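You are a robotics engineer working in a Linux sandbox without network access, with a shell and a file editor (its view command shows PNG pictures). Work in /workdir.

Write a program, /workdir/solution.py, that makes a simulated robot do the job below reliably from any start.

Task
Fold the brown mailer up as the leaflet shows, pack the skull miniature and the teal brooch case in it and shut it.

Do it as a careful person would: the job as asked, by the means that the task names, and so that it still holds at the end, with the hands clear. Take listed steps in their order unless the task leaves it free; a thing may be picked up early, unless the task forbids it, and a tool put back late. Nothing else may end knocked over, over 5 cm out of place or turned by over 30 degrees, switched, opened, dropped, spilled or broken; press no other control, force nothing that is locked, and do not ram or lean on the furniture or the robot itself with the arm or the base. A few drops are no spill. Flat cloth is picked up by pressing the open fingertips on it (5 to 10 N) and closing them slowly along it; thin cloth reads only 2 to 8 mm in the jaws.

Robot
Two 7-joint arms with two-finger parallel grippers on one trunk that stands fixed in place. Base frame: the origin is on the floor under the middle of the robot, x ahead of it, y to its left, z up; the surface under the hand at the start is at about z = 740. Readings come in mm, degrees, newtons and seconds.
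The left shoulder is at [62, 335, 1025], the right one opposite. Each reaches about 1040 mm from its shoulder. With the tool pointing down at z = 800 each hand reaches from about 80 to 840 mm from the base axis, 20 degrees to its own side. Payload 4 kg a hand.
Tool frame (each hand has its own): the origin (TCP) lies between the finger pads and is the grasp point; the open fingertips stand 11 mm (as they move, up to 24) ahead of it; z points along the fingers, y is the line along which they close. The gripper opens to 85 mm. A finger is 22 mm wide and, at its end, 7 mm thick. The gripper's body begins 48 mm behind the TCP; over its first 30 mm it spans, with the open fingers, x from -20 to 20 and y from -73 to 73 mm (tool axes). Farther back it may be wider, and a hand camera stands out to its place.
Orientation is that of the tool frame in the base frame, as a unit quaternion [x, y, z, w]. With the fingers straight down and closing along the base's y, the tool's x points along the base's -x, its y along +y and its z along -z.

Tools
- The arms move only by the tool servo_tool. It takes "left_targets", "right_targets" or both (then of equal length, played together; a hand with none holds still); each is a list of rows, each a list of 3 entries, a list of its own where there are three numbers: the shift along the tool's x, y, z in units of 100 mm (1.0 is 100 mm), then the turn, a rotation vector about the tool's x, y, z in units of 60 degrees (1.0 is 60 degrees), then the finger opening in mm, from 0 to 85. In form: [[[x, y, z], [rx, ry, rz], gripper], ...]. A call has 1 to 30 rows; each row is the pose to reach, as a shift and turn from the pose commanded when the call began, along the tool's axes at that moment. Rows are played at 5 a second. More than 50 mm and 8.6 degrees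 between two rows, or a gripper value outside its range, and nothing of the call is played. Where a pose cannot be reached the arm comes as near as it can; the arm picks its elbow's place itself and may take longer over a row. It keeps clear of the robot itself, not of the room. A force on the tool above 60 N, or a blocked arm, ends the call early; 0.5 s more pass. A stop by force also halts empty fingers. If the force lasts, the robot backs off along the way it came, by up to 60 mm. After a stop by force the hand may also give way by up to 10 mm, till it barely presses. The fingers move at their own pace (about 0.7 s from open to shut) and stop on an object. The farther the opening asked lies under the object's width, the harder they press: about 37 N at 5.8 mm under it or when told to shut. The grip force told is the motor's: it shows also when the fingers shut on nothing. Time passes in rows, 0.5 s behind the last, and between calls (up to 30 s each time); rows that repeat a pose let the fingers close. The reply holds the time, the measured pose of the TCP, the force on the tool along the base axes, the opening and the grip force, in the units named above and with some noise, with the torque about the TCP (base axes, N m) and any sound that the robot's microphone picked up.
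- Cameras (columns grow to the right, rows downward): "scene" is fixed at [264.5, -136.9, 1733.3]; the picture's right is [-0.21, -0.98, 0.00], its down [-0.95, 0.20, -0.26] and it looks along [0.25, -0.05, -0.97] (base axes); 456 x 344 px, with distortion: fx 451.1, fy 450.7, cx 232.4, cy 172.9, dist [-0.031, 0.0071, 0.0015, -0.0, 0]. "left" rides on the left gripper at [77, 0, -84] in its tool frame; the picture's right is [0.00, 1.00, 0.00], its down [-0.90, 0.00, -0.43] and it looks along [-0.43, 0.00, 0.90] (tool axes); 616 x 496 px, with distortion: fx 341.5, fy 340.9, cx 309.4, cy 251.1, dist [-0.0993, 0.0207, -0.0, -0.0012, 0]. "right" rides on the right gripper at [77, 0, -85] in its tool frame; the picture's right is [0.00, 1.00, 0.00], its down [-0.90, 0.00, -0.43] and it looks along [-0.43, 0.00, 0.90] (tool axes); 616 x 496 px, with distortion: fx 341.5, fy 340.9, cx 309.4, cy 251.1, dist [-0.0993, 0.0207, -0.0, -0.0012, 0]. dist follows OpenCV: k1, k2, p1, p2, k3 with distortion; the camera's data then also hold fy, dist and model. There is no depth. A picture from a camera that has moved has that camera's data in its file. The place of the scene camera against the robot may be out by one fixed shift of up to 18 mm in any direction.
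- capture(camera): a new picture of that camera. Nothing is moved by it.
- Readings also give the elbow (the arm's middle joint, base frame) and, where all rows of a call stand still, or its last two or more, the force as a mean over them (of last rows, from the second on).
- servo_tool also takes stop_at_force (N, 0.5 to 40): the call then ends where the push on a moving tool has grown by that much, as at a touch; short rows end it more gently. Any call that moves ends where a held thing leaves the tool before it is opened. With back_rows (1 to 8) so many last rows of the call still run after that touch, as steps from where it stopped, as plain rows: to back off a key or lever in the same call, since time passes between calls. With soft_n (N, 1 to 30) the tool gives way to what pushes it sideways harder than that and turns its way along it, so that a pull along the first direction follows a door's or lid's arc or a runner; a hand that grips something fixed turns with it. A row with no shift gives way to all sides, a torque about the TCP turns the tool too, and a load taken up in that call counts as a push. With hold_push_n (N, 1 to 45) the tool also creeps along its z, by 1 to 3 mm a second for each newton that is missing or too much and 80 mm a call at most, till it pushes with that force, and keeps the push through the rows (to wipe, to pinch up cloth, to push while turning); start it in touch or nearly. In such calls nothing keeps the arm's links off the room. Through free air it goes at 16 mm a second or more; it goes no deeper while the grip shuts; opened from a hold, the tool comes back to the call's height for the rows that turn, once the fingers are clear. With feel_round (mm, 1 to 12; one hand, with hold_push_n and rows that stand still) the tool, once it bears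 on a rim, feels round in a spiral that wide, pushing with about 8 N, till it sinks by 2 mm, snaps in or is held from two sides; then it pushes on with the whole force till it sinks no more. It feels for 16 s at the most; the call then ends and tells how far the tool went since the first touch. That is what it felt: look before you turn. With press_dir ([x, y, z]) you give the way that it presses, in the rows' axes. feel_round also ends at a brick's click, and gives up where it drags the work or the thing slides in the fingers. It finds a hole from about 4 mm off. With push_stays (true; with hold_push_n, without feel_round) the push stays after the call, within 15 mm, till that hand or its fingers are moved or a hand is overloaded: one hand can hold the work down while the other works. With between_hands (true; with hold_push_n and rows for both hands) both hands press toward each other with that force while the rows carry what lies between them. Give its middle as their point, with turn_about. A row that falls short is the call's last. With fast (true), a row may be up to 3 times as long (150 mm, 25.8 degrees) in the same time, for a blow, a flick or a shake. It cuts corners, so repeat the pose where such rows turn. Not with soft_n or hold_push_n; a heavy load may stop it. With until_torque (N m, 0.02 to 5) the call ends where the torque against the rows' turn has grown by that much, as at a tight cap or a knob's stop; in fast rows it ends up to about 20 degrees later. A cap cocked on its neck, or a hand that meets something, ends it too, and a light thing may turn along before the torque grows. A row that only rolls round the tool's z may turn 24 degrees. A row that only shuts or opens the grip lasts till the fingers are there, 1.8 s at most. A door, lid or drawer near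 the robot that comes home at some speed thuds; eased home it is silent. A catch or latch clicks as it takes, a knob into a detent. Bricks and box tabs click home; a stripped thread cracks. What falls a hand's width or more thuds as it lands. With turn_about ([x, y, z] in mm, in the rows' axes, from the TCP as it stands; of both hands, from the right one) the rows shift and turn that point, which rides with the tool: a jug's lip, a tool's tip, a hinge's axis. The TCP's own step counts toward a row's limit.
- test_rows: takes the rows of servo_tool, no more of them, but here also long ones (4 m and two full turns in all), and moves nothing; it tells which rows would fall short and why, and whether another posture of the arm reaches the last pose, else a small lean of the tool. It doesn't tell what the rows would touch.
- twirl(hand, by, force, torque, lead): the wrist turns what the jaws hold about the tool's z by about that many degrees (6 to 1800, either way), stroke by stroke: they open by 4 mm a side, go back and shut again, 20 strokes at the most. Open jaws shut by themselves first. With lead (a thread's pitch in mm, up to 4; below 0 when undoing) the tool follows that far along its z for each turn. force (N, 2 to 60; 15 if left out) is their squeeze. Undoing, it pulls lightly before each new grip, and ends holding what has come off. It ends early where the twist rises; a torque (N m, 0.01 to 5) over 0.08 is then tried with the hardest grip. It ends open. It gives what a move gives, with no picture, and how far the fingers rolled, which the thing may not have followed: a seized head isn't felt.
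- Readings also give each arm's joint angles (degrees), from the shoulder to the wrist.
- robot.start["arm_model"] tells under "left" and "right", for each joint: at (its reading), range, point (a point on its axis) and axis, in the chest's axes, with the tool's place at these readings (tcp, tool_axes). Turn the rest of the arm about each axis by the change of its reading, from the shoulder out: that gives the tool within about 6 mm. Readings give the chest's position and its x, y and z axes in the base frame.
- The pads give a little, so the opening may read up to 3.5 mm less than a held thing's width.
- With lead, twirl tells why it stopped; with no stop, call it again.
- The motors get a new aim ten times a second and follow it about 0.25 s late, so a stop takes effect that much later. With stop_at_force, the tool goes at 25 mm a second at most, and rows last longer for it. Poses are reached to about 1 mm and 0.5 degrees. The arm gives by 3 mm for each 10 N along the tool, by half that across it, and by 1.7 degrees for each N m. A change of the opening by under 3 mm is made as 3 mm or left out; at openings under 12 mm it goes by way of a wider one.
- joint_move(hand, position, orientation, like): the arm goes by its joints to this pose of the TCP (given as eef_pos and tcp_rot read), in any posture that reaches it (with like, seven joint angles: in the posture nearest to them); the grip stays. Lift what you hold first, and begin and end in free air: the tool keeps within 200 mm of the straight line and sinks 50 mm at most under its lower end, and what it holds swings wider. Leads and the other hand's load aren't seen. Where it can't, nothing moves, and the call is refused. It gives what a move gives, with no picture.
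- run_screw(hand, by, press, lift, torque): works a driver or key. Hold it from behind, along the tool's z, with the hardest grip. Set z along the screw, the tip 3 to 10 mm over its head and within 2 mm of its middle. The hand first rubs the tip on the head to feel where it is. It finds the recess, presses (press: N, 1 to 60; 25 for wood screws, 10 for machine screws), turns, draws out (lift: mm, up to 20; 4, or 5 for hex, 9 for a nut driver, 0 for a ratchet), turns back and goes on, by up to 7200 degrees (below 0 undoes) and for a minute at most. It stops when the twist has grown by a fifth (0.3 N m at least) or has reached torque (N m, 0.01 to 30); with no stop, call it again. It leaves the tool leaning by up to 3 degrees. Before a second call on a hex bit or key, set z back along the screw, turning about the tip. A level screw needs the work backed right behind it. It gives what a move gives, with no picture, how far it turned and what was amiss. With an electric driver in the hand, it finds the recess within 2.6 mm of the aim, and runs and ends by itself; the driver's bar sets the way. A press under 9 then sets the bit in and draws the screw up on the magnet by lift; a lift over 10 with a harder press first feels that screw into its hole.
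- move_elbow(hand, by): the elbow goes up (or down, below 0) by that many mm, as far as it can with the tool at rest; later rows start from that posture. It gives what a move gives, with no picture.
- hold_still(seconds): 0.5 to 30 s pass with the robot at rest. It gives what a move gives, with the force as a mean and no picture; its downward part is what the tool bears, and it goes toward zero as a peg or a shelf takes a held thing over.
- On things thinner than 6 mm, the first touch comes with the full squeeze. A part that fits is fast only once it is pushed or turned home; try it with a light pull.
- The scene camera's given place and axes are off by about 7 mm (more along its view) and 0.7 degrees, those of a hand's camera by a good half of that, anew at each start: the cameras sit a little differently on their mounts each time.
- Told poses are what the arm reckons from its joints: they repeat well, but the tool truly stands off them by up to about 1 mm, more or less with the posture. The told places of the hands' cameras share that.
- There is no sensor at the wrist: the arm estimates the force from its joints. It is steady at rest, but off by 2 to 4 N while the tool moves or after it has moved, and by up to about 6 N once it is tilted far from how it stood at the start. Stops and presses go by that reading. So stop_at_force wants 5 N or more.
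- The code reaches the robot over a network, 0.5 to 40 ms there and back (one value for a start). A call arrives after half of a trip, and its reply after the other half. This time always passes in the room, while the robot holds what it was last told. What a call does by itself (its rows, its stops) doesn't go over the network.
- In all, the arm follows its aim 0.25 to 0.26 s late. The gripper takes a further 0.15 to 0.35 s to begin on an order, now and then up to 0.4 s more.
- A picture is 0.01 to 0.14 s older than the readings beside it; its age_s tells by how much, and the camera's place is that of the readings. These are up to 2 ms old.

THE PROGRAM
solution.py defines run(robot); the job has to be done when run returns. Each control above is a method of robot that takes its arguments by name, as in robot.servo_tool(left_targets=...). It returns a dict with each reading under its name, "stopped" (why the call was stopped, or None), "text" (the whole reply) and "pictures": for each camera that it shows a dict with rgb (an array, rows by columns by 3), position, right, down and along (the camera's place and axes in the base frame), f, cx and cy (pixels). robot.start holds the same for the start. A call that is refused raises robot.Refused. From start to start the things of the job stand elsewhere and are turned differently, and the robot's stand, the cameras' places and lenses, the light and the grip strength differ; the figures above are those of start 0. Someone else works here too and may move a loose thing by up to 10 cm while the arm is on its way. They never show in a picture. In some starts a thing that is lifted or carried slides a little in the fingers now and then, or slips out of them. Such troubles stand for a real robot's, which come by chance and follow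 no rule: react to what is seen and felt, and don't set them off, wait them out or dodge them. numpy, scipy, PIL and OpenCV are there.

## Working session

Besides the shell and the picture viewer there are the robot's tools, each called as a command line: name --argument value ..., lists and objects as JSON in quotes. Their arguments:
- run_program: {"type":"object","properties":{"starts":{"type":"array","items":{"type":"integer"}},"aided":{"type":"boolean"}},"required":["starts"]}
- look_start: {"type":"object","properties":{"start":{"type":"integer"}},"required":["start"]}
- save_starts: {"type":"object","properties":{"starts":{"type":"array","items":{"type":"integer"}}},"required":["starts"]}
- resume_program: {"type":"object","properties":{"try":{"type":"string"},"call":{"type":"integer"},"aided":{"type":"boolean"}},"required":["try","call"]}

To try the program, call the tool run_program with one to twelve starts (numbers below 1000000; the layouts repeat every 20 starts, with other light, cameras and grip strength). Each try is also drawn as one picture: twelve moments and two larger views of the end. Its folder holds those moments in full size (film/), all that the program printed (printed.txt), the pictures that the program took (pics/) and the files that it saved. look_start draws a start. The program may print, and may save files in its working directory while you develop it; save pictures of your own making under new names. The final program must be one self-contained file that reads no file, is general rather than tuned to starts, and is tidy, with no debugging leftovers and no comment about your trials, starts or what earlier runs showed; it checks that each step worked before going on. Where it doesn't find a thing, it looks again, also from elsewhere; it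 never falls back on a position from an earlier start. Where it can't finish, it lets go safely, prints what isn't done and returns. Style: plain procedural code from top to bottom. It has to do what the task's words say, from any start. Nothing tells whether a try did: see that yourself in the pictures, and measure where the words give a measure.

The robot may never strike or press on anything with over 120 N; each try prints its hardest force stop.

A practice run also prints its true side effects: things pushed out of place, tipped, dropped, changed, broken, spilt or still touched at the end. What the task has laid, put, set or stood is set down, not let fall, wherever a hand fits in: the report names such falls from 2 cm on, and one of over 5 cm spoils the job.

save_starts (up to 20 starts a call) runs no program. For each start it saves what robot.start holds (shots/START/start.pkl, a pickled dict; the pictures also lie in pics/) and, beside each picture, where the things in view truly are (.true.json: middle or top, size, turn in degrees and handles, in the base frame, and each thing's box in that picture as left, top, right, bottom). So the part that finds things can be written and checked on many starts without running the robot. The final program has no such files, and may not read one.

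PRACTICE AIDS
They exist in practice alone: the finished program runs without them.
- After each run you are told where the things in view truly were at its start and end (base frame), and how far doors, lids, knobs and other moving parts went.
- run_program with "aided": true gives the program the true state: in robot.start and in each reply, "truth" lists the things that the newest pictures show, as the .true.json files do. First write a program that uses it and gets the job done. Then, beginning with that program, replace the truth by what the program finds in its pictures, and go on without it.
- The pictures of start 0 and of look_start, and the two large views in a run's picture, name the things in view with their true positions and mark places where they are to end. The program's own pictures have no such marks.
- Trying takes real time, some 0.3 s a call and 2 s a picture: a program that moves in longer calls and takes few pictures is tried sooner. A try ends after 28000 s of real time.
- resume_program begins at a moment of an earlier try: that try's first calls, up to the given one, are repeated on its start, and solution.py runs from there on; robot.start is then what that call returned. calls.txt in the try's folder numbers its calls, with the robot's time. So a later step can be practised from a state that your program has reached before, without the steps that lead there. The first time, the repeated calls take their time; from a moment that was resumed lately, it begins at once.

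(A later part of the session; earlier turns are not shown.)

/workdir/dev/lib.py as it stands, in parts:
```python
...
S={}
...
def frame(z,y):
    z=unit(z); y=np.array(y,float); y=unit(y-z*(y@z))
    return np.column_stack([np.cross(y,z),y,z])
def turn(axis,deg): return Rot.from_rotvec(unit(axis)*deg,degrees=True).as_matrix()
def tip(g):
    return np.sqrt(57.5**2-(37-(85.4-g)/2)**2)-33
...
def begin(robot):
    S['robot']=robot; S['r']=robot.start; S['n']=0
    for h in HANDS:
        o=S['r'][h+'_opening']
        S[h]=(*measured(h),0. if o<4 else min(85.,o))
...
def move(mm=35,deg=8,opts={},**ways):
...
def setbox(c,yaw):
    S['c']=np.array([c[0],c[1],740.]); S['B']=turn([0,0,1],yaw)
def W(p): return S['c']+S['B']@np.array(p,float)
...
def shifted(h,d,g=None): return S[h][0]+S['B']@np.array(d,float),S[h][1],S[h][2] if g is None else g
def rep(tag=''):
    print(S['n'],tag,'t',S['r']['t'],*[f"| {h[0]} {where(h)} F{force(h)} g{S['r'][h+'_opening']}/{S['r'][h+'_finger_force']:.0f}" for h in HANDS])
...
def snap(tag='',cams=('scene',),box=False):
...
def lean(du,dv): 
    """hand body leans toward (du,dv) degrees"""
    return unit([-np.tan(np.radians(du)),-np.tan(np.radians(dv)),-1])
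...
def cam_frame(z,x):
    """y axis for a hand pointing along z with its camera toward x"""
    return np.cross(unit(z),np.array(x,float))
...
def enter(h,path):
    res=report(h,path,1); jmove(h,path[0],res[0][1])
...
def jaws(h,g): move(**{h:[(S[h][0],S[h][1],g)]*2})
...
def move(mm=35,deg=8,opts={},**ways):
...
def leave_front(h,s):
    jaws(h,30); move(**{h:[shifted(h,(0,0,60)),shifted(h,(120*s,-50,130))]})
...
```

```bash
cd /workdir; for r in 014 020 032 033 036 037 039; do echo "=== $r"; cat runs/${r}_start18/solution.py; done; echo; cat dev/kin.py dev/cam.py dev/truth.py dev/sheet.py
```

```text
=== 014
import sys; sys.path.insert(0,'/workdir/dev')
from lib import *
def run(robot):
    begin(robot); setbox([589,18],-86)
    zl=lean(0,-10); Y=(-1,0,0)
    P=lambda s,v,w:corner((s*160,v,w),zl,Y,0,1,0)
    move(left=[P(-1,66,60),P(-1,66,8)],right=[P(1,66,60),P(1,66,8)]); jq('left'); jq('right')
    w0={}
    for h,s in(('left',-1),('right',1)):
        move(mm=2,**{h:[P(s,66,-5)]},opts=dict(stop_at_force=6)); w0[h]=where(h)[2]-11*np.sin(np.radians(10))
    print(w0)
    move(mm=4,left=[P(-1,47,w0['left'])],right=[P(1,47,w0['right'])]); rep('at'); snap()
    setbox([470,60],-90)
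    move(mm=8,left=[P(-1,47,w0['left'])],right=[P(1,47,w0['right'])]); rep('pulled'); 
    move(left=[P(-1,55,10),P(-1,55,100)],right=[P(1,55,10),P(1,55,100)]); snap(box=True)
    press('right',(55,32,0),z=lean(0,0),g=30,n=10); rep('pressed')
    H=np.array([-55,-51.5,1.4])
    def arc(a,r=42):
        z=lean(-15,np.interp(a,[0,70],[-25,-5])); a=np.radians(a)
        return corner(H+r*np.array([0,-np.cos(a),np.sin(a)])+1.4*np.array([0,-np.sin(a),-np.cos(a)]),z,Y,0,-1,0)
    move(left=[arc(60,110),arc(-15,80),arc(-22,48)]); jq('left'); rep('under'); snap()
    a0=-22
    for a1 in (40,90,140,165,174):
        move(mm=8,left=[arc(a,np.interp(a,[0,80],[48,42])) for a in np.linspace(a0,a1,int((a1-a0)/8)+2)[1:]]); rep(f'arc {a1}'); a0=a1; snap()
    move(left=[arc(a,52) for a in (150,120,90,70)]+[arc(70,110),at((-200,-60,200),g=0)]); snap(cams=('scene','left'))
    move(right=[shifted('right',(0,0,100))]); snap(box=True)
    move(right=[at((0,-51.5,90),y=(0,1,0),g=50)]); jq('right')
    move(right=[at((0,-51.5,15),y=(0,1,0),g=50)])
    move(right=[at((0,-51.5,15),y=(0,1,0),g=0)]*5); rep('pinch'); snap(cams=('scene','left'))
    for w in (30,60,110):
        move(mm=10,right=[at((0,-51.5,15+w),y=(0,1,0),g=0)]); rep('up'); snap(cams=('scene','left'))
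    move(mm=10,right=[at((0,-51.5,15),y=(0,1,0),g=0)]); rep('down'); snap(cams=('scene','left'))
=== 020
import sys; sys.path.insert(0,'/workdir/dev')
from lib import *
def run(robot):
    begin(robot); setbox([468,48],-90); Y=(-1,0,0)
    move(right=[at((200,-60,120),g=0)])
    z=lean(-6,20)
    goto('left',hand((-40,85,100),z,V))
    press('left',(-40,82,4),z=z,y=cam_frame(z,V),g=40,n=20); rep('pressed'); jq('left')
    def arc(a,r,hv,u=50):
        z=lean(np.interp(a,[0,70],[10,15]),np.interp(a,[20,80],[-48,-5])); a=np.radians(a)
        return corner(np.array([u,hv,1.4])+r*np.array([0,-np.cos(a),np.sin(a)])+1.4*np.array([0,-np.sin(a),-np.cos(a)]),z,Y,0,-1,0)
    move(right=[arc(30,110,-51.5),arc(-15,80,-51.5),arc(-22,48,-51.5)]); jq('right'); rep('under'); snap()
    a0=-6
    for a1 in (10,40,75,105):
        move(mm=14,right=[arc(a,146,51.5) for a in np.linspace(a0,a1,int((a1-a0)/5)+2)[1:]]); rep(f'arc {a1}'); a0=a1; snap(cams=('scene','right'))
    move(mm=25,right=[arc(a,146,51.5) for a in np.linspace(105,35,9)]+[arc(35,200,51.5),at((200,-100,150),g=0)]); rep('back'); snap(cams=('scene','right'))
    move(left=[shifted('left',(0,10,40))]); snap(cams=('scene','right'))
    Z=(0,0,-1)
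    move(left=[hand((-30,50,110),Z,V,50)]+[hand((-30,51.5-40*np.cos(a)+8,10+40*np.sin(a)),Z,V,50) for a in np.radians([75,60,45,30,15])]); snap(cams=('scene','right'))
    press('left',(-30,22,0),z=Z,y=cam_frame(Z,V),g=50,n=20); rep('pressed'); snap(cams=('scene','right'))
=== 032
import sys; sys.path.insert(0,'/workdir/dev')
from lib import *
def run(robot):
    begin(robot); setbox([474,38],-87)
    goto('right',hand((175,0,130),Z,U,60)); jaws('right',60)
    pin('right',(175,0,0),Z,U,60,20); rep('held')
    move(left=[shifted('left',(0,-10,60),0),hand((-120,30,130),lean(-20,0),V),hand((-190,160,70),lean(-48,0),V)]); snap(box=True)
    def arc(a):
        return lead(on_wall(1,a,I(a,[105,130],[-95,-10]),I(a,[105,130],[113,56])),lean(I(a,[95,130],[-48,-4]),0),V,-V)
    move(left=[arc(20)]); 
    move(mm=14,left=[arc(a) for a in span(20,145,5)])
    move(left=[shifted('left',(0,-10*min(1,k/14),0)) for k in range(1,25)],opts=dict(hold_push_n=45,press_dir=down('left'))); rep('pressed'); snap(cams=('right',))
    move(mm=20,left=[arc(a) for a in span(165,85,8)]+[hand((-190,130,130),lean(-48,0),V),hand((-260,40,170),lean(-15,0),V)]); rep('back'); snap(cams=('scene','right'),box=True)
    goto('left',hand((-220,-70,170),Z,-V,70)); jaws('left',70)
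    z=lean(0,-13)
    move(left=[hand((-55,-60,70),z,-V,70),hand((-55,8,45),z,-V,70)])
    pin('left',(-55,18,0),z,-V,70,25); rep('held'); 
    move(right=[shifted('right',(0,0,160))]); snap(cams=('scene','right'),box=True)
    def arc(a,r): return lead(on_wall(-1,a,I(a,[20,90],[35,55]),r),lean(I(a,[20,90],[0,25]),I(a,[20,80],[-45,-4])),-V,V)
    P=[hand((100,-160,150),lean(0,-10),-V),hand((35,-135,30),lean(0,-30),-V),arc(-15,75),arc(-20,50)]
    enter('right',P+[arc(a,48) for a in span(-20,180,10)]); jaws('right',0)
    move(right=P)
    move(mm=10,right=[arc(a,I(a,[90,135],[49,53])) for a in span(-20,145,7)])
    move(right=[shifted('right',(0,9*min(1,k/12),0)) for k in range(1,20)],opts=dict(hold_push_n=45,press_dir=down('right'))); rep('pressed'); snap(cams=('right',))
    move(right=[arc(a,52) for a in (160,140,120,100,80)]+[arc(80,90),at((190,-120,170),g=0)]); snap(cams=('scene','right'))
    move(left=[shifted('left',(0,-22,75)),shifted('left',(0,-80,90)),shifted('left',(-160,-90,160))]); snap(cams=('scene','right','left'),box=True)
    pinch_front('right',1)
    move(right=[shifted('right',(0,0,3))]); setbox([510,60],-90); z=lean(12,0)
    move(right=[hand((50,-51.5,27),z,U,0),hand((50,-51.5,24),z,U,0)]); rep('placed'); snap(box=True)
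    ears('left',-1)
    A,B,C=roll_side('left',-1)
    out=off(A[0],(-35,0,4))
    enter('left',[off(out,(0,0,130)),out]+A+B+C); jq('left')
    H=S['right']
    move(left=[out],right=[off(turned(H,(205,0,0),V,6),(0,0,-1))])
    move(mm=15,left=[A[0]]); rep('under')
    move(mm=8,right=[H])
    move(mm=12,left=A); rep('A'); snap(cams=('scene','left'))
    move(mm=8,left=B); rep('B'); snap(cams=('scene','left'))
    move(mm=8,left=C[:9]); rep('C'); snap(cams=('scene','left'))
    move(mm=8,left=C[9:]+C[-1:]*2); rep('C'); snap(cams=('scene','left'))
    move(left=[hand((-79.7,-7,22),Z,-V,0)]*4); rep('squeeze'); snap(cams=('left',))
    move(left=[hand((-79.7,-7,22),Z,-V,40)]*4); rep('open'); snap(cams=('left',))
=== 033
import sys; sys.path.insert(0,'/workdir/dev')
from lib import *
def run(robot):
    begin(robot); setbox([510,60],-90)
    N=nudge_path(-1)
    move(left=N[:3]); move(mm=10,left=N[2:]); snap('nudged',cams=('scene','left'))
    move(left=N[::-1]); snap('after',cams=('scene','left'))
    A,B,C=roll_side('left',-1)
    out=off(A[0],(-35,0,4))
    enter('left',[off(out,(0,0,130)),out]+A+B+C); jq('left')
    H=S['right']
    move(left=[out],right=[off(turned(H,(205,0,0),V,6),(0,0,-1))])
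    move(mm=15,left=[A[0]]); rep('under')
    move(mm=8,right=[H])
    move(mm=12,left=A); rep('A'); snap(cams=('scene','left'))
    move(mm=8,left=B); rep('B'); snap(cams=('scene','left'))
    move(mm=8,left=C[:9]); rep('C'); snap(cams=('scene','left'))
    move(mm=8,left=C[9:]+C[-1:]*2); rep('C'); snap(cams=('scene','left'))
    move(left=[hand((-79.7,-7,22),Z,-V,0)]*4); rep('squeeze'); snap(cams=('left',))
    move(left=[hand((-79.7,-7,22),Z,-V,40)]*4); rep('open'); snap(cams=('left',))
=== 036
import sys; sys.path.insert(0,'/workdir/dev')
from lib import *
def run(robot):
    begin(robot); setbox([510,60],-90)
    move(left=[shifted('left',(-120,-60,80))])
    leave_front('right',1)
    pinch_front('left',-1); snap()
    ears('right',1)
    roll('right',1,85)
    move(right=[shifted('right',(120,-60,80))]); snap(cams=('scene','right'))
=== 037
import sys; sys.path.insert(0,'/workdir/dev')
from lib import *
def wing(h,s):
    P=wing_path(s); enter(h,[off(P[0],(0,-40,60))]+P); jaws(h,30)
    move(**{h:P[:3]}); move(mm=10,**{h:P[2:10]}); snap('wing',cams=('scene',h))
    move(mm=10,**{h:P[10:]}); rep('wing'); snap('wing',cams=('scene',h))
def leave_wing(h,s):
    z=S[h][1][:,2]; z=S['B'].T@z
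    move(mm=10,**{h:[hand((s*40,42,119),z,UP,40),hand((s*85,38,119),z,UP,48)]}); move(**{h:[hand((s*200,38,160),z,UP,48)]})
def run(robot):
    begin(robot); setbox([510,60],-90)
    wing('right',1)
    leave_front('left',-1)
    F=flap_path(-25,112); enter('left',F); jaws('left',0)
    move(left=F[:3]); move(mm=10,left=F[2:-2]); snap('flap',cams=('scene','right')); move(left=F[-2:]+[off(F[-1],(-150,0,0))]); snap('flap',cams=('scene','right'))
    wing('left',-1)
    leave_wing('right',1); snap(cams=('scene','right')); leave_wing('left',-1); snap(cams=('scene','right','left'),box=True)
    P,T=shut_path(1); enter('right',[off(P[0],(100,0,60))]+P); jaws('right',46)
    move(right=[off(P[0],(0,0,30)),P[0]])
    move(mm=8,right=P[:12]); rep(); snap(cams=('left',))
    move(mm=4,right=P[12:21]); rep(); snap(cams=('left',))
    move(mm=4,right=P[21:24]); rep(); snap(cams=('left',))
    move(mm=4,right=P[24:]); rep(); snap(cams=('left',))
    move(right=[shifted('right',(0,0,100))]); snap(cams=('left','right','scene'))
    S['robot'].hold_still(seconds=10); snap(cams=('left',))
=== 039
import sys; sys.path.insert(0,'/workdir/dev')
from lib import *
def run(robot):
    begin(robot); setbox([514,59],-92)
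    hold_wall('right',1); snap(cams=('right',),box=True)
    P,T=shut_path(-1); enter('left',[off(P[0],(-100,0,60))]+P); jaws('left',46)
    move(left=[off(P[0],(0,0,30)),P[0]])
    move(mm=8,left=P[:12]); rep(); snap(cams=('right',))
    move(mm=4,left=P[12:18]); rep(); snap(cams=('right',))
    move(mm=4,left=P[18:21]); rep(); snap(cams=('right',))
    move(mm=4,left=P[21:24]); rep(); snap(cams=('right',))
    move(mm=4,left=P[24:]); rep(); snap(cams=('right',))
    move(left=[shifted('left',(0,0,100))]); snap(cams=('left','right','scene'))
    S['robot'].hold_still(seconds=10); snap(cams=('right',))

import numpy as np
from scipy.spatial.transform import Rotation as Rot
def rodrigues(a,t):
    K=np.array([[0,-a[2],a[1]],[a[2],0,-a[0]],[-a[1],a[0],0]])
    return np.eye(3)+np.sin(t)*K+(1-np.cos(t))*K@K
def fk(m,q):
    R=np.eye(3); t=np.array([0,0,1024.8]); ax=np.empty((7,3)); pt=np.empty((7,3))
    for i in range(7):
        a=m['axis'][i]; p=m['point'][i]; ax[i]=R@a; pt[i]=R@p+t
        R=R@rodrigues(a,np.radians(q[i]-m['at'][i])); t=pt[i]-R@p
    return R@m['tcp']+t,R@m['tool_axes'].T,ax,pt
def ik(m,pose,q,j3=None,n=25):
    q=np.array(q,float)
    for it in range(n):
        p,R,ax,pt=fk(m,q); D=pose[1]@R.T
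        e=np.r_[(pose[0]-p)/300,Rot.from_matrix(D).as_rotvec()]
        J=np.vstack([np.cross(ax,p-pt).T/300,ax.T])
        if j3 is not None: J=np.vstack([J,np.eye(7)[2]]); e=np.r_[e,np.radians(j3-q[2])]
        if e@e<1e-5: return q,pt
        dq=np.degrees(J.T@np.linalg.solve(J@J.T+1e-3*np.eye(len(J)),e))
        q+=dq*min(1,25/np.abs(dq).max())
    return None,None
def prep(m): 
    m={k:np.array(v,float) for k,v in m.items() if k in('axis','point','at','range','tcp','tool_axes')}
    m['axis']/=np.linalg.norm(m['axis'],axis=1)[:,None]
    return m
def follow(m,q,path):
    out=[]
    for pose in path:
        q,pt=ik(m,pose,q)
        if q is None: return None
        out.append((q,pt))
    return out
def score(m,tr,side):
    Q=np.array([t[0] for t in tr]); E=np.array([t[1][3] for t in tr])
    mar=np.minimum(Q-m['range'][:,0],m['range'][:,1]-Q).min(0)
    room=min(mar.min(),25)
    return room-0.1*max(0,1150-E[:,2].min())-0.3*max(0,(side*E[:,1]).max()-(400 if side<0 else 520))-0.05*np.abs(Q[:,2]).max(),mar,E
def choose(m,path,side):
    res=[]
    for j3 in(-40,-20,0,20,40):
        for j5,j6 in((0,60),(90,60),(-90,60),(0,-60)):
            q,pt=ik(m,path[0],[20,45,j3,85,j5,j6,0],j3,60)
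            if q is None or q[1]<0: continue
            q=(q+180)%360-180
            if any(np.abs(q-r[1]).max()<3 for r in res): continue
            tr=follow(m,q,path)
            if tr: res.append((score(m,tr,side)[0],q,tr))
    return sorted(res,key=lambda r:-r[0])
import numpy as np, cv2
def project(pic,P):
    d=np.asarray(P,float)-pic['position']
    z=d@pic['along']; z=np.where(z>1,z,np.nan)
    x=d@pic['right']/z; y=d@pic['down']/z
    k1,k2,p1,p2,k3=pic['dist']; r2=x*x+y*y; r2=np.where(r2<2.2,r2,np.nan)
    f=1+k1*r2+k2*r2*r2+k3*r2**3
    u=pic['f']*(x*f+2*p1*x*y+p2*(r2+2*x*x))+pic['cx']; v=pic['fy']*(y*f+p1*(r2+2*y*y)+2*p2*x*y)+pic['cy']
    return np.stack([u,v],-1)
def ortho(pic,c,yaw,ur,vr,res,z=742.):
    a=np.radians(yaw); U=np.array([np.cos(a),np.sin(a),0]); V=np.array([-np.sin(a),np.cos(a),0])
    u,v=np.meshgrid(np.arange(ur[0],ur[1],res),np.arange(vr[1],vr[0],-res))
    P=np.array([c[0],c[1],z])+u[...,None]*U+v[...,None]*V
    m=np.nan_to_num(project(pic,P),nan=-9).astype(np.float32)
    return cv2.remap(pic['rgb'],m[...,0],m[...,1],cv2.INTER_CUBIC)
import json,glob,pickle,numpy as np
def true(s):
    T={}
    for f in glob.glob(f'/workdir/shots/{s}/pics/*.true.json'):
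        for t in json.load(open(f))['things']: T[t['name']]=t
    return T
def load(s): return pickle.load(open(f'/workdir/shots/{s}/start.pkl','rb'))
import sys,glob,cv2,numpy as np,os
# usage: sheet.py [run] [pattern] [cols] [scale] [crop x0,y0,x1,y1] [slice a:b:c]
a=sys.argv[1:]+['']*6
run=sorted(glob.glob('/workdir/runs/*'),key=lambda p:int(os.path.basename(p).split('_')[0]))[-1] if a[0] in('','-') else glob.glob('/workdir/runs/'+a[0]+'*')[0]
fs=sorted(glob.glob(run+'/'+(a[1] or 's*.png'))); cols=int(a[2] or 4); sc=float(a[3] or 1)
if a[5]: fs=fs[slice(*[int(x) if x else None for x in a[5].split(':')])]
ims=[]
for f in fs:
    im=cv2.imread(f)
    if a[4] and a[4]!='-': x0,y0,x1,y1=map(int,a[4].split(',')); im=im[y0:y1,x0:x1]
    im=cv2.resize(im,None,fx=sc,fy=sc,interpolation=cv2.INTER_CUBIC if sc>1 else cv2.INTER_AREA)
    if ims: im=cv2.resize(im,ims[0].shape[1::-1])
    cv2.putText(im,os.path.basename(f)[:-4],(3,14),0,0.5,(0,255,255),1); ims.append(im)
while len(ims)%cols: ims.append(ims[0]*0)
cv2.imwrite('/workdir/view/s.png',np.vstack([np.hstack(ims[i:i+cols]) for i in range(0,len(ims),cols)])); print(run,len(fs))
```

```bash
cd /workdir; cat dev/model.py; cat shots/18/pics/000_scene.true.json | head -c 5000
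```

```text
import numpy as np, cv2, pickle
from scipy.spatial.transform import Rotation as Rot
from lib import turn, frame, tip, unit
TH=2.8
def mir(p): return [(-u,v) for u,v in p][::-1]
def sym(p): return p+mir(p)
EAR=[(80,54),(123,54),(125.5,57),(125.5,90),(102,106),(80,106)]
WING=[(71.5,111),(80,112.5),(90,117.5),(100,125.5),(110,138),(120,154),(120,185),(71.5,201.5)]
PAN={'floor':(None,None,None,sym([(83.2,-51.5),(83.2,51.5)])),
 'FW':('floor',(0,-51.5),(-1,0),sym([(80,-108.7),(80,-51.5)])),
 'BW':('floor',(0,51.5),(1,0),sym([(80,51.5),(80,109.5)])),
 'L':('BW',(0,109.5),(1,0),sym([(71.5,109.5),(71.5,208.9)])),
 'TF':('L',(0,208.9),(1,0),sym([(67,208.9),(67,240),(61,254),(47,260)]))}
for s,n in((1,'R'),(-1,'L')):
    f=(lambda p:p) if s>0 else mir
    PAN[n+'FE']=('FW',(80*s,0),(0,-s),f([(u,-v) for u,v in EAR][::-1]))
    PAN[n+'BE']=('BW',(80*s,0),(0,-s),f(EAR))
    PAN[n+'LW']=('L',(71.5*s,0),(0,-s),f(WING))
    PAN[n+'OW']=('floor',(83.2*s,0),(0,-s),f([(83.2,-52.5),(141.3,-52.5),(141.3,52.5),(83.2,52.5)]))
    PAN[n+'WT']=(n+'OW',(141.3*s,0),(0,-s),f([(141.3,-48.5),(148.2,-48.5),(148.2,48.5),(141.3,48.5)]))
    PAN[n+'IW']=(n+'WT',(148.2*s,0),(0,-s),f([(148.2,-48),(202.2,-45),(202.2,45),(148.2,48)]))
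def panel_poses(ang):
    T={}
    for n,(par,piv,ax,poly) in PAN.items():
        if par is None: T[n]=(np.eye(3),np.array([0,0,TH/2])); continue
        R0,t0=T[par]; R=turn([ax[0],ax[1],0],ang.get(n,0)+1e-9); p=np.array([*piv,0.])
        T[n]=(R0@R,t0+R0@(p-R@p))
    return T
def hull_pts(poly,hx,d=3):
    poly=np.array(poly,float); o=[]
    for a,b in zip(poly,np.roll(poly,-1,0)):
        for f in np.linspace(0,1,max(2,int(np.linalg.norm(b-a)/d)+1)):
            for x in np.linspace(-hx,hx,max(2,int(2*hx/d/1.3)+1)): o.append([x,*(a+(b-a)*f)])
    return np.array(o)
def bar(a,b,r):
    a=np.array(a,float);b=np.array(b,float);t=unit(b-a)*r;n=np.array([t[1],-t[0]])
    return [a-t,a+n,b+n,b+t,b-n,a-n]
def cyl(r,z0,z1,d=8):
    return np.array([[r*np.cos(t),r*np.sin(t),z] for t in np.linspace(0,6.283,int(6.283*r/d)) for z in np.linspace(z0,z1,int(abs(z1-z0)/d)+2)])
_G={}
def gripper(g):
    g=round(g)
    if g in _G: return _G[g]
    t=tip(g); y=g/2; P={}
    th=(85-g)/85*0.8; dr=np.array([30.6+31.5*np.cos(th)+3.76*np.sin(th),-83.5+31.5*np.sin(th)-3.76*np.cos(th)])
    one={'pad':hull_pts([(y,t),(y+7.5,t),(y+7.5,t-37.5),(y,t-37.5)],11,2),
     'fol':hull_pts([(y+7.5,t-6),(y+13,t-22),(y+20,t-38),(y+32,t-48),(y+32,t-56),(y+2,t-50),(y+2,t-37)],12),
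     'link':np.vstack([hull_pts(bar((y+25.5,t-51),dr,7),11,4),hull_pts(bar((13.2,-77.5),(y+7.5,t-44.5),6),19.5,4),hull_pts(bar((30.6,-83.5),dr,7),11,4)])}
    for k,v in one.items(): P[k+'+']=v; P[k+'-']=v*[1,-1,1]
    P['palm']=hull_pts([(-15,-48),(15,-48),(38,-78),(-38,-78)],20,4)
    P['base']=cyl(38,-78,-150,5)
    c=hull_pts([(-14,0),(14,0),(14,-28),(-14,-28)],14,5)@turn([0,1,0],-25.5).T+[77,0,-84]
    P['cam']=np.vstack([c,hull_pts([(-8,-105),(8,-105),(8,-112),(-8,-112)],20,5)+[55,0,0]])
    P['wrist']=np.vstack([cyl(46,-150,-350),hull_pts([(-48,-150),(48,-150),(48,-190),(-48,-190)],22,8)+[58,0,0]])
    _G[g]=P; return P
def sdf2(poly,q):
    poly=np.array(poly,float); d=np.full(len(q),1e9); ins=np.ones(len(q),bool)
    for a,b in zip(poly,np.roll(poly,-1,0)):
        e=b-a; w=q-a; t=np.clip(w@e/(e@e),0,1); d=np.minimum(d,np.linalg.norm(w-t[:,None]*e,axis=1)); ins&=(e[0]*w[:,1]-e[1]*w[:,0])>=-1e-6
    return np.where(ins,-d,d)
def clearance(pose,ang,lim=6,other=None):
    """pose in box frame -> list of (dist, gripper part, panel)"""
    p,R,g=pose; T=panel_poses(ang); out=[]
    for k,pts in gripper(g).items():
        X=pts@R.T+p
        if X[:,2].min()<lim: out.append((round(X[:,2].min(),1),k,'table'))
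        for n,(Rp,tp) in T.items():
            q=(X-tp)@Rp; m=np.abs(q[:,2])<lim+TH
            if not m.any(): continue
            q=q[m]; d2=sdf2(PAN[n][3],q[:,:2]); dz=np.abs(q[:,2])-TH/2
            d=np.hypot(np.maximum(d2,0),np.maximum(dz,0))+np.minimum(np.maximum(d2,dz),0)
            if d.min()<lim: out.append((round(d.min(),1),k,n))
    if other is not None:
        from scipy.spatial import cKDTree
        A=np.vstack(list(gripper(g).values()))@R.T+p; B=np.vstack(list(gripper(other[2]).values()))@other[1].T+other[0]
        d=cKDTree(A).query(B)[0].min()
        if d<40: out.append((round(d,1),'hand','hand'))
    return sorted(out)
def show(cl):
    best={}
    for d,k,n in cl: best.setdefault((k[:-1] if k[-1] in'+-' and k[:3]!='pad' else k,n),d)
    return ' '.join(f'{k}/{n}:{d:g}' for (k,n),d in best.items())
def draw(poses,ang,views=((20,30),(90,10),(0,89)),sc=1.1,size=(420,380),ctr=(0,0,70)):
    T=panel_poses(ang); ims=[]
    for az,el in views:
        V=turn([1,0,0],el-90)@turn([0,0,1],-az); im=np.full((size[1],size[0],3),255,np.uint8); items=[]
        pr=lambda X:((X-ctr)@V.T)
        px=lambda Y:np.c_[size[0]/2+Y[:,0]*sc,size[1]/2-Y[:,1]*sc].astype(np.int32)
        for n,(Rp,tp) in T.items():
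            Y=pr(np.c_[np.array(PAN[n][3]),np.zeros(len(PAN[n][3]))]@Rp.T+tp); cv2.polylines(im,[px(Y)],True,(30,90,160),1,cv2.LINE_AA)
        for (p,R,g),col in zip(poses,((0,130,0),(160,0,0))):
            for k,pts in gripper(g).items():
                cv2.polylines(im,[cv2.convexHull(px(pr(pts@R.T+p)))],True,(0,0,255) if k[:3]=='pad' else col,1,cv2.LINE_AA)
        ims.append(im)
    return np.hstack(ims)
# ---- arm
AM=pickle.load(open('/workdir/shots/0/start.pkl','rb'))['arm_model']
def fk(h,q):
    m=AM[h]; R=np.eye(3); t=np.zeros(3); ax=[];pt=[]
    for i in range(7):
        a=np.array(m['axis'][i]);p=np.array(m['point'][i]); ax.append(R@a); pt.append(R@p+t)
        Ri=Rot.from_rotvec(unit(a)*np.radians(q[i]-m['at'][i])).as_matrix(); t=t+R@(p-Ri@p); R=R@Ri
    o=np.array([0,0,1024.8])
    return R@m['tcp']+t+o, R@np.array(m['tool_axes']).T, np.array(ax), np.array(pt)+o
def ik(h,p,R,q,n=30,pull=None):
    q=np.array(q,float); rg=np.array(AM[h]['range'])
    for it in range(n):
        p0,R0,ax,pt=fk(h,q); e=np.r_[(p-p0)/300,Rot.from_matrix(R@R0.T).as_rotvec()]
        if np.linalg.norm(e)<1e-3 and pull is None: break
        J=np.vstack([np.cross(ax,p0-pt).T/300,ax.T]); w=np.ones(7)
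        for _ in range(3):
            Jw=J*w; Ji=Jw.T@np.linalg.inv(Jw@Jw.T+1e-3*np.eye(6)); dq=np.degrees(Ji@e)
            if pull is not None and it<n-5: dq=dq+(np.eye(7)-Ji@Jw)@(w*pull(q))
            dq*=min(1,15/max(1e-9,np.abs(dq).max())); bad=((q+dq<rg[:,0])|(q+dq>rg[:,1]))&(w>0)
            if not bad.any(): break
            w[bad]=0
        q=np.clip(q+dq,rg[:,0],rg[:,1])
    p0,R0,ax,pt=fk(h,q)
    return q,np.linalg.norm(p-p0)+np.degrees(Rot.from_matrix(R@R0.T).magnitude()),pt[3]
def postures(h,p,R,n=40,seed=0):
    """IK solutions near joint3=0 for both wrist flips"""
    rs=np.random.RandomState(seed); out={}
    pull=lambda q:np.array([0,0,-0.3*q[2],0,0,0,0])
    for i in range(n):
        q=np.array([rs.uniform(-30,40),45,0,80,rs.uniform(-170,170),rs.uniform(-100,100),rs.uniform(-170,170)])
        q,e,el=ik(h,p,R,q,50,pull)
        if e<1 and q[1]>0:
            k=(q[5]>0,q[4]>0 and abs(q[4])>120,q[6]>0 and abs(q[6])>120)
            if k not in out or abs(q[2])<abs(out[k][0][2]): out[k]=(q,el)
    return list(out.values())
{"time_s": 0.0, "things": [{"name": "brown mailer", "centre": [589.0, 18.0, 741.0], "size": [166.0, 103.0, 3.0], "yaw": -86.0, "tilt": 0, "foot_top_z": [740.0, 743.0], "box": [140, 147, 197, 181]}, {"name": "skull miniature", "centre": [520.0, -220.0, 748.0], "size": [50.0, 75.0, 17.0], "yaw": -165.0, "tilt": 0, "foot_top_z": [740.0, 757.0], "box": [232, 180, 261, 202]}, {"name": "brown mailer inside", "top": [593.0, 19.0, 743.0], "size": [122.0, 76.0], "yaw": -86.0}, {"name": "teal brooch case", "centre": [613.0, -260.0, 748.0], "size": [45.0, 45.0, 17.0], "yaw": 87.0, "tilt": 0, "foot_top_z": [740.0, 757.0], "box": [255, 153, 261, 165]}, {"name": "brown mailer right inner wall", "centre": [600.0, -158.0, 741.0], "handles": [[601.0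, -179.0, 741.0]], "moves": "turns", "axis": [-1.0, -0.06, 0.0], "pivot": [598.0, -130.0, 741.0], "now": -0.0, "shut_open": [90.0, 0.0], "box": [218, 149, 238, 180]}, {"name": "brown mailer right front ear", "centre": [517.0, -89.0, 741.0], "handles": [[522.0, -105.0, 741.0]], "moves": "turns", "axis": [-1.0, -0.06, 0.0], "pivot": [513.0, -66.0, 741.0], "now": -0.0, "shut_open": [90.0, 0.0], "box": [194, 182, 211, 199]}, {"name": "brown mailer left front ear", "centre": [504.0, 116.0, 741.0], "handles": [[507.0, 133.0, 741.0]], "moves": "turns", "axis": [1.0, 0.06, 0.0], "pivot": [503.0, 93.0, 741.0], "now": -0.0, "shut_open": [90.0, 0.0], "box": [123, 181, 141, 199]}, {"name": "brown mailer right wall top", "centre": [598.0, -126.0, 741.0], "moves": "turns", "axis": [-1.0, -0.06, 0.0], "pivot": [598.0, -123.0, 741.0], "now": -0.0, "shut_open": [90.0, 0.0], "box": [216, 149, 218, 180]}, {"name": "brown mailer front wall", "centre": [509.0, 13.0, 741.0], "moves": "turns", "axis": [-0.06, 1.0, 0.0], "pivot": [538.0, 15.0, 741.0], "now": 0.0, "shut_open": [90.0, 0.0], "box": [139, 180, 195, 200]}, {"name": "brown mailer right outer wall", "centre": [596.0, -94.0, 741.0], "moves": "turns", "axis": [-1.0, -0.06, 0.0], "pivot": [594.0, -65.0, 741.0], "now": -0.0, "shut_open": [90.0, 0.0], "box": [196, 147, 217, 181]}, {"name": "brown mailer left outer wall", "centre": [583.0, 131.0, 741.0], "moves": "turns", "axis": [1.0, 0.06, 0.0], "pivot": [584.0, 101.0, 741.0], "now": -0.0, "shut_open": [90.0, 0.0], "box": [119, 147, 141, 181]}, {"name": "brown mailer left wall top", "centre": [581.0, 163.0, 741.0], "moves": "turns", "axis": [1.0, 0.06, 0.0], "pivot": [581.0, 159.0, 741.0], "now": -0.0, "shut_open": [90.0, 0.0], "box": [117, 149, 122, 180]}, {"name": "brown mailer left inner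 wall", "centre": [579.0, 194.0, 741.0], "handles": [[577.0, 215.0, 741.0]], "moves": "turns", "axis": [1.0, 0.06, 0.0], "pivot": [580.0, 166.0, 741.0], "now": -0.0, "shut_open": [90.0, 0.0], "box": [105, 149, 120, 180]}, {"name": "leaflet", "centre": [802.0, -325.0, 873.0], "size": [420.0, 193.0, 265.0], "yaw": -90.0, "tilt": 0, "foot_top_z": [740.0, 1005.0], "box": [216, 37, 379, 139]}, {"name": "brown mailer left back ear", "centre": [662.0, 125.0, 741.0], "handles": [[657.0, 142.0, 741.0]], "moves": "turns", "axis": [1.0, 0.06, 0.0], "pivot": [666.0, 103.0, 741.0], "now": 0.0, "shut_open": [90.0, 0.0], "box": [127, 131, 144, 147]}, {"name": "brown mailer right back ear", "centre": [675.0, -79.0, 741.0], "handles": [[672.0, -96.0, 741.0]], "moves": "turns", "axis": [-1.0, -0.06, 0.0], "pivot": [675.0, -56.0, 741.0], "now": 0.0, "shut_open": [90.0, 0.0], "box": [196, 131, 212, 147]}]}
```

View /workdir/start0/pics/000_scene.png

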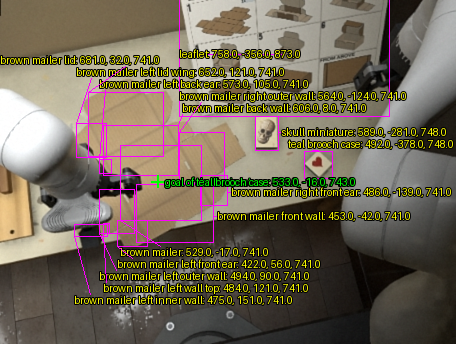

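```bash
cd /workdir; ls runs/002_start0 runs/002_start0/pics view; cat runs/002_start0/solution.py | head -50; cat runs/039_start18/printed.txt | head -40
```

```text
runs/002_start0:
blank.pkl
calls.txt
film
film.png
pics
printed.txt
solution.py

runs/002_start0/pics:
000_left.json
000_left.png
000_right.json
000_right.png
000_scene.json
000_scene.png
002_right.json
002_right.png
005_right.json
005_right.png
007_right.json
007_right.png
009_right.json
009_right.png
011_right.json
011_right.png
015_left.json
015_left.png
017_left.json
017_left.png
019_left.json
019_left.png
022_left.json
022_left.png

view:
leaf.png
o.png
s.png
s2.png
scene_0.png
scene_12.png
scene_18.png
scene_6.png
import numpy as np, cv2, pickle, os
from scipy.spatial.transform import Rotation as Rot, Slerp

def pose(r,h):
    return np.array(r[h+'_eef_pos'],float), Rot.from_quat(r[h+'_tcp_rot']).as_matrix()
def frame(z,y):
    z=np.array(z,float); z/=np.linalg.norm(z); y=np.array(y,float); y=y-z*(y@z); y/=np.linalg.norm(y)
    return np.column_stack([np.cross(y,z),y,z])
class Arms:
    def __init__(s,robot):
        s.robot=robot; s.r=robot.start
        s.p={};s.R={};s.g={}
        for h in('left','right'):
            s.p[h],s.R[h]=pose(s.r,h); s.g[h]=min(85,s.r[h+'_opening'])
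    def go(s,h,p,R=None,g=None,step=45,**kw):
        p=np.array(p,float); R=s.R[h] if R is None else R; g=s.g[h] if g is None else g
        while True:
            d=s.R[h].T@(p-s.p[h]); w=Rot.from_matrix(s.R[h].T@R).as_rotvec(degrees=True)
            n=max(1,int(np.ceil(max(np.linalg.norm(d)/step,np.linalg.norm(w)/8))))
            m=min(n,30)
            rows=[[list(d*i/n/100),list(w*i/n/60),g] for i in range(1,m+1)]
            s.r=s.robot.servo_tool(**{h+'_targets':rows},**kw)
            s.p[h]=s.p[h]+s.R[h]@d*m/n; s.R[h]=s.R[h]@Rot.from_rotvec(w*m/n,degrees=True).as_matrix(); s.g[h]=g
            if m==n or s.r['stopped']: return s.r
def run(robot):
    print(os.getcwd(), os.listdir('.'), os.path.exists('/workdir/dev'))
    A=Arms(robot)
    pics=[]
    r=A.go('right',[560,-356,930],frame([0.75,0,-0.66],[0,1,0])); print(r['text'], r.keys(), r['pictures'].keys())
    r=robot.capture(camera='right'); print(r['text'], r.keys())
    for y,z in[(-260,990),(-450,990),(-450,870),(-260,870)]:
        x=700-(990-z)*0.5
        r=A.go('right',[x-30,y,z-20],frame([0.6,0,-0.8],[0,1,0])); print(r['text'])
        robot.capture(camera='right')
    A.go('right',[450,-450,1050],frame([0,0,-1],[0,1,0]))
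    for x,y in[(600,0),(720,0),(600,120),(600,-120)]:
        r=A.go('left',[x-20,y,900],frame([-0.43,0,-0.9],[0,1,0])); print(r['text'])
        pics.append(robot.capture(camera='left')['pictures']['left'])
    pickle.dump(pics,open('blank.pkl','wb'))
  right 20 q0 [-13.  57.   0. 105. 104. -84. -18.] q1 [ -5.  65.  -4. 104.  94. -76. -11.] mar 33.0 j 6 elbow y -416.0 -369.0 z 1201.0
5 held t 403.0 | l [-201.8   25.9  160.1] F[ 2.8 -3.6 -2.1] g47.5/0 | r [79.2 -0.  71.2] F[ 1.9 -3.3 23.1] g60.5/2
6 SNAP  ([513.0, 56.0, 741.0], -92.0, 0) BW=90 FW=90 LIW=89 LLW=99 LWT=90 RFE=90 RIW=85 RLW=103 ROW=90 RWT=94 TF=49
  left 22 q0 [ 29.  35.  20.  66. -12.  80. -98.] q1 [  40.   39.   10.   97.   -9.   45. -114.] mar 24.0 j 4 elbow y 93.0 216.0 z 1331.0
10  t 420.2 | l [  0.1 -24.  127.8] F[-0.4  3.2  2.8] g45.6/1 | r [75.8  1.2 71.2] F[ 1.4 -2.3 22.7] g60.5/1
11 SNAP  ([514.0, 56.0, 741.0], -92.0, 0) BW=91 FW=90 LIW=89 LLW=99 LWT=90 L=36 RFE=90 RIW=85 RLW=103 ROW=90 RWT=94 TF=70
12  t 422.4 | l [  0.3 -22.6 104.3] F[-1.3 -4.4  5.3] g35.1/2 | r [75.7  1.3 71.2] F[ 1.3 -2.3 22.8] g60.5/1
13 SNAP  ([514.0, 56.0, 741.0], -92.0, 0) BW=91 FW=90 LIW=89 LLW=99 LWT=90 L=49 RFE=90 RIW=85 RLW=103 ROW=90 RWT=94 TF=98
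14  t 424.0 | l [  0.2 -25.2  92.5] F[-1.6 -3.3  3.5] g32.4/4 | r [75.7  1.3 71.2] F[ 1.  -2.  22.8] g60.5/1
15 SNAP  ([514.0, 56.0, 741.0], -92.0, 0) BW=90 FW=90 LIW=89 LLW=99 LWT=90 L=58 RFE=90 RIW=85 RLW=103 ROW=90 RWT=94 TF=106
16  t 425.8 | l [  0.2 -30.9  76.1] F[ 0.8 -2.7  5.5] g32.4/3 | r [75.5  1.4 71.3] F[ 1.  -1.8 22.9] g60.5/1
17 SNAP  ([514.0, 56.0, 741.0], -92.0, 0) FW=90 LIW=89 LLW=99 LOW=90 LWT=90 L=71 RFE=90 RIW=85 RLW=103 ROW=90 RWT=94 TF=103
18  t 428.8 | l [ -0.  -50.4  57.9] F[-1. -2.  4.] g56.4/0 | r [75.5  1.4 71.3] F[ 0.9 -1.8 22.7] g60.5/1
19 SNAP  ([514.0, 56.0, 741.0], -92.0, 0) FW=90 LIW=89 LLW=99 LOW=90 LWT=90 L=92 RFE=90 RIW=85 RLW=103 ROW=90 RWT=94 TF=88
23 SNAP  ([514.0, 56.0, 741.0], -92.0, 0) BW=91 FW=90 LFE=89 LIW=89 LLW=99 LWT=90 L=92 RFE=90 RIW=85 RLW=103 ROW=90 RWT=94 TF=88
24 SNAP  ([514.0, 56.0, 741.0], -92.0, 0) BW=91 FW=90 LFE=89 LIW=89 LLW=99 LWT=90 L=92 RFE=90 RIW=85 RLW=103 ROW=90 RWT=94 TF=88
```

View /workdir/view/leaf.png

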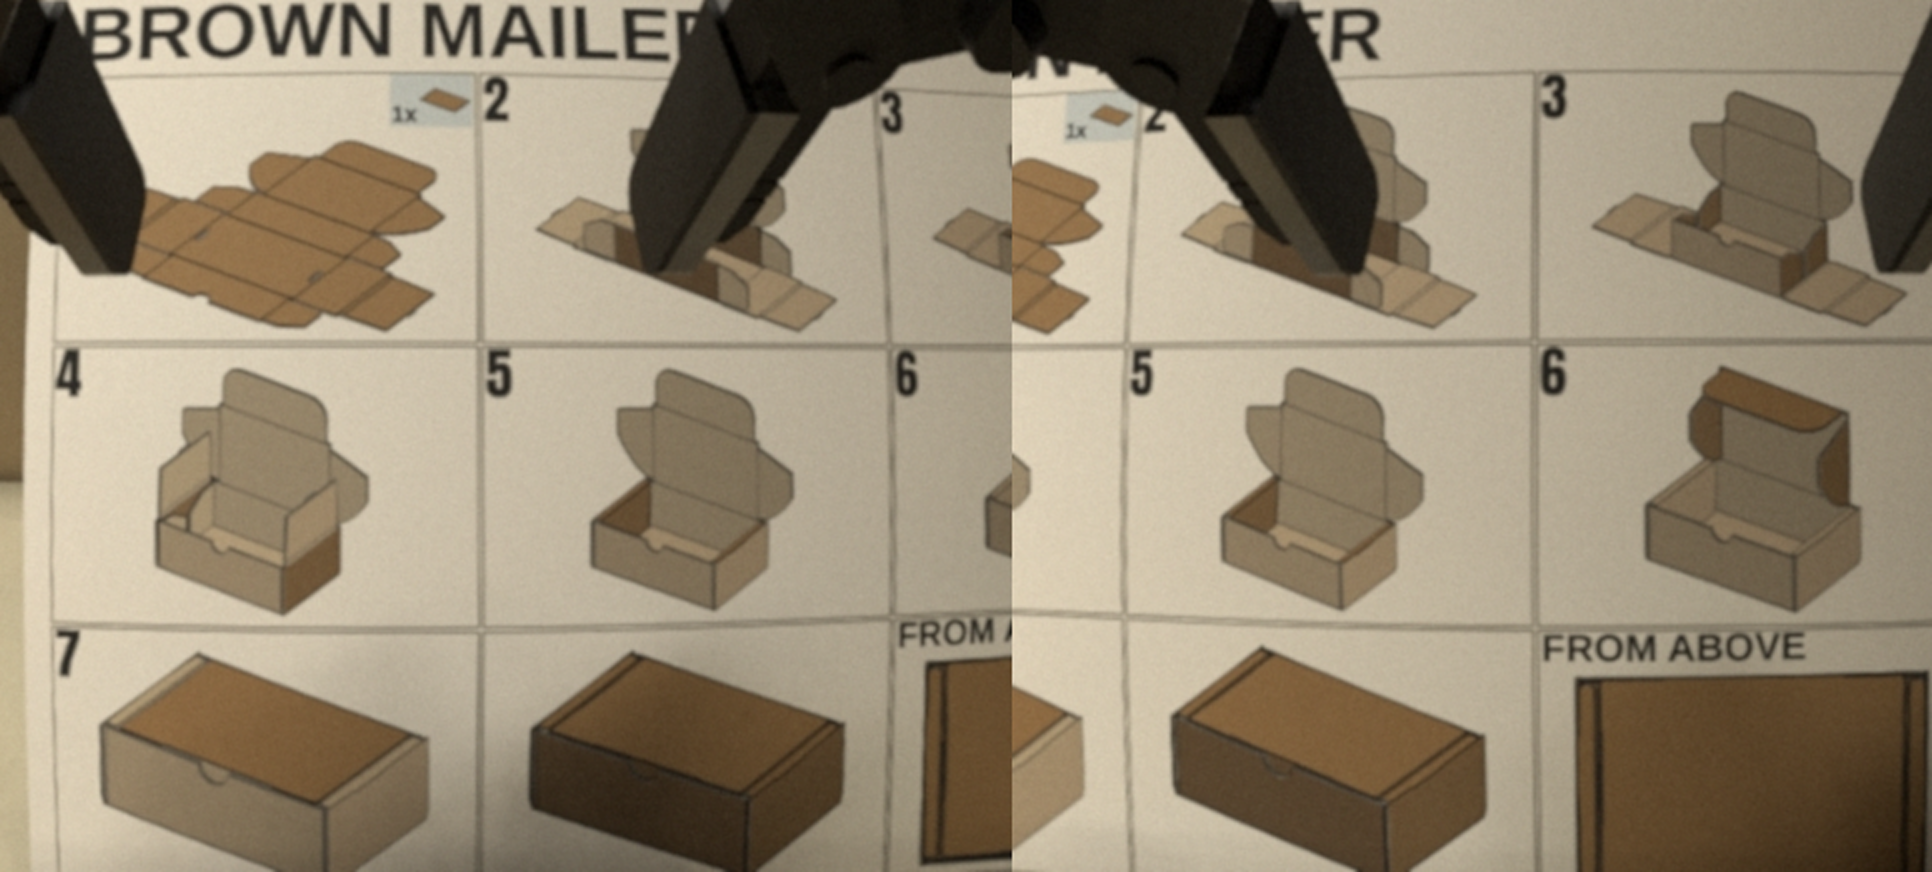

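View /workdir/runs/002_start0/pics/002_right.png

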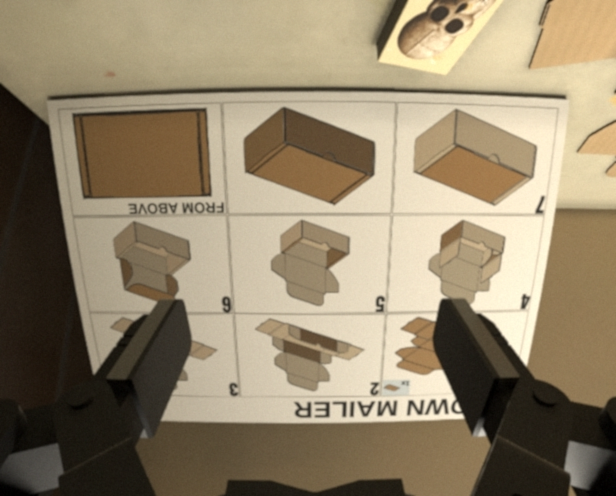

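```bash
cd /workdir; cat > solution.py <<'E'
import sys; sys.path.insert(0,'/workdir/dev')
from lib import *
def pack(c,yaw,width,u,sym):
    h='right'; s=np.sign(u)
    a=(yaw+90+sym/2)%sym-sym/2
    T=turn([0,0,1],a)
    R0=S['B']@frame(lean(0,-10),cam_frame(lean(0,-10),-V))
    def pick(w,g):
        R=T@R0; return np.array([c[0],c[1],740+w])-R[:,2]*tip(g),R,g
    def put(w,g,al=12):
        R=turn(S['B']@V,-s*al)@R0; return W((u,3,w))-R[:,2]*tip(width),R,g
    way=[pick(120,width+22),pick(7,width+22),pick(140,width),put(140,width),put(15,width)]
    enter(h,way); jaws(h,width+22); snap(cams=(h,))
    P=pick(7,width)
    move(**{h:[(P[0]+[0,0,40],P[1],width+22),(P[0],P[1],width+22)]}); jaws(h,0); rep('gripped')
    move(**{h:[(P[0]+[0,0,130],P[1],0),put(135,0)]}); rep('over'); snap(cams=(h,))
    move(**{h:[put(28,0)]})
    move(mm=2,**{h:[put(8,0)]},opts=dict(stop_at_force=5)); rep('touch'); snap(cams=(h,))
    jaws(h,width+7); rep('open')
    move(**{h:[(S[h][0]-S[h][1][:,2]*25,S[h][1],width+7),put(135,width+7)]}); T=snap(cams=(h,'scene'))
    print({k:(v['centre'],v['yaw'],v['tilt']) for k,v in T.items() if 'skull' in k or 'brooch' in k})
def run(robot):
    begin(robot); setbox([510,60],-90)
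    leave_front('left',-1); move(left=[shifted('left',(-60,0,30))])
    T=snap(box=True)
    pack((613,-260),87,45,-33,90)
    pack((504,-225),-144,50,31,180)
E
python3 - <<'E'
import glob,cv2,numpy as np
fs=sorted(glob.glob('/workdir/runs/032_start18/s*_right.png'))[:5]+sorted(glob.glob('/workdir/runs/037_start18/s*_left.png'))[:2]+sorted(glob.glob('/workdir/runs/039_start18/s*_right.png'))[:1]+['/workdir/runs/002_start0/pics/015_left.png']
ims=[cv2.imread(f) for f in fs]; print(fs)
while len(ims)%3: ims.append(ims[0]*0)
cv2.imwrite('/workdir/view/s.png',np.vstack([np.hstack(ims[i:i+3]) for i in range(0,len(ims),3)]))
E
```

```text
['/workdir/runs/032_start18/s013_right.png', '/workdir/runs/032_start18/s016_right.png', '/workdir/runs/032_start18/s026_right.png', '/workdir/runs/032_start18/s032_right.png', '/workdir/runs/032_start18/s035_right.png', '/workdir/runs/037_start18/s026_left.png', '/workdir/runs/037_start18/s029_left.png', '/workdir/runs/039_start18/s006_right.png', '/workdir/runs/002_start0/pics/015_left.png']
```

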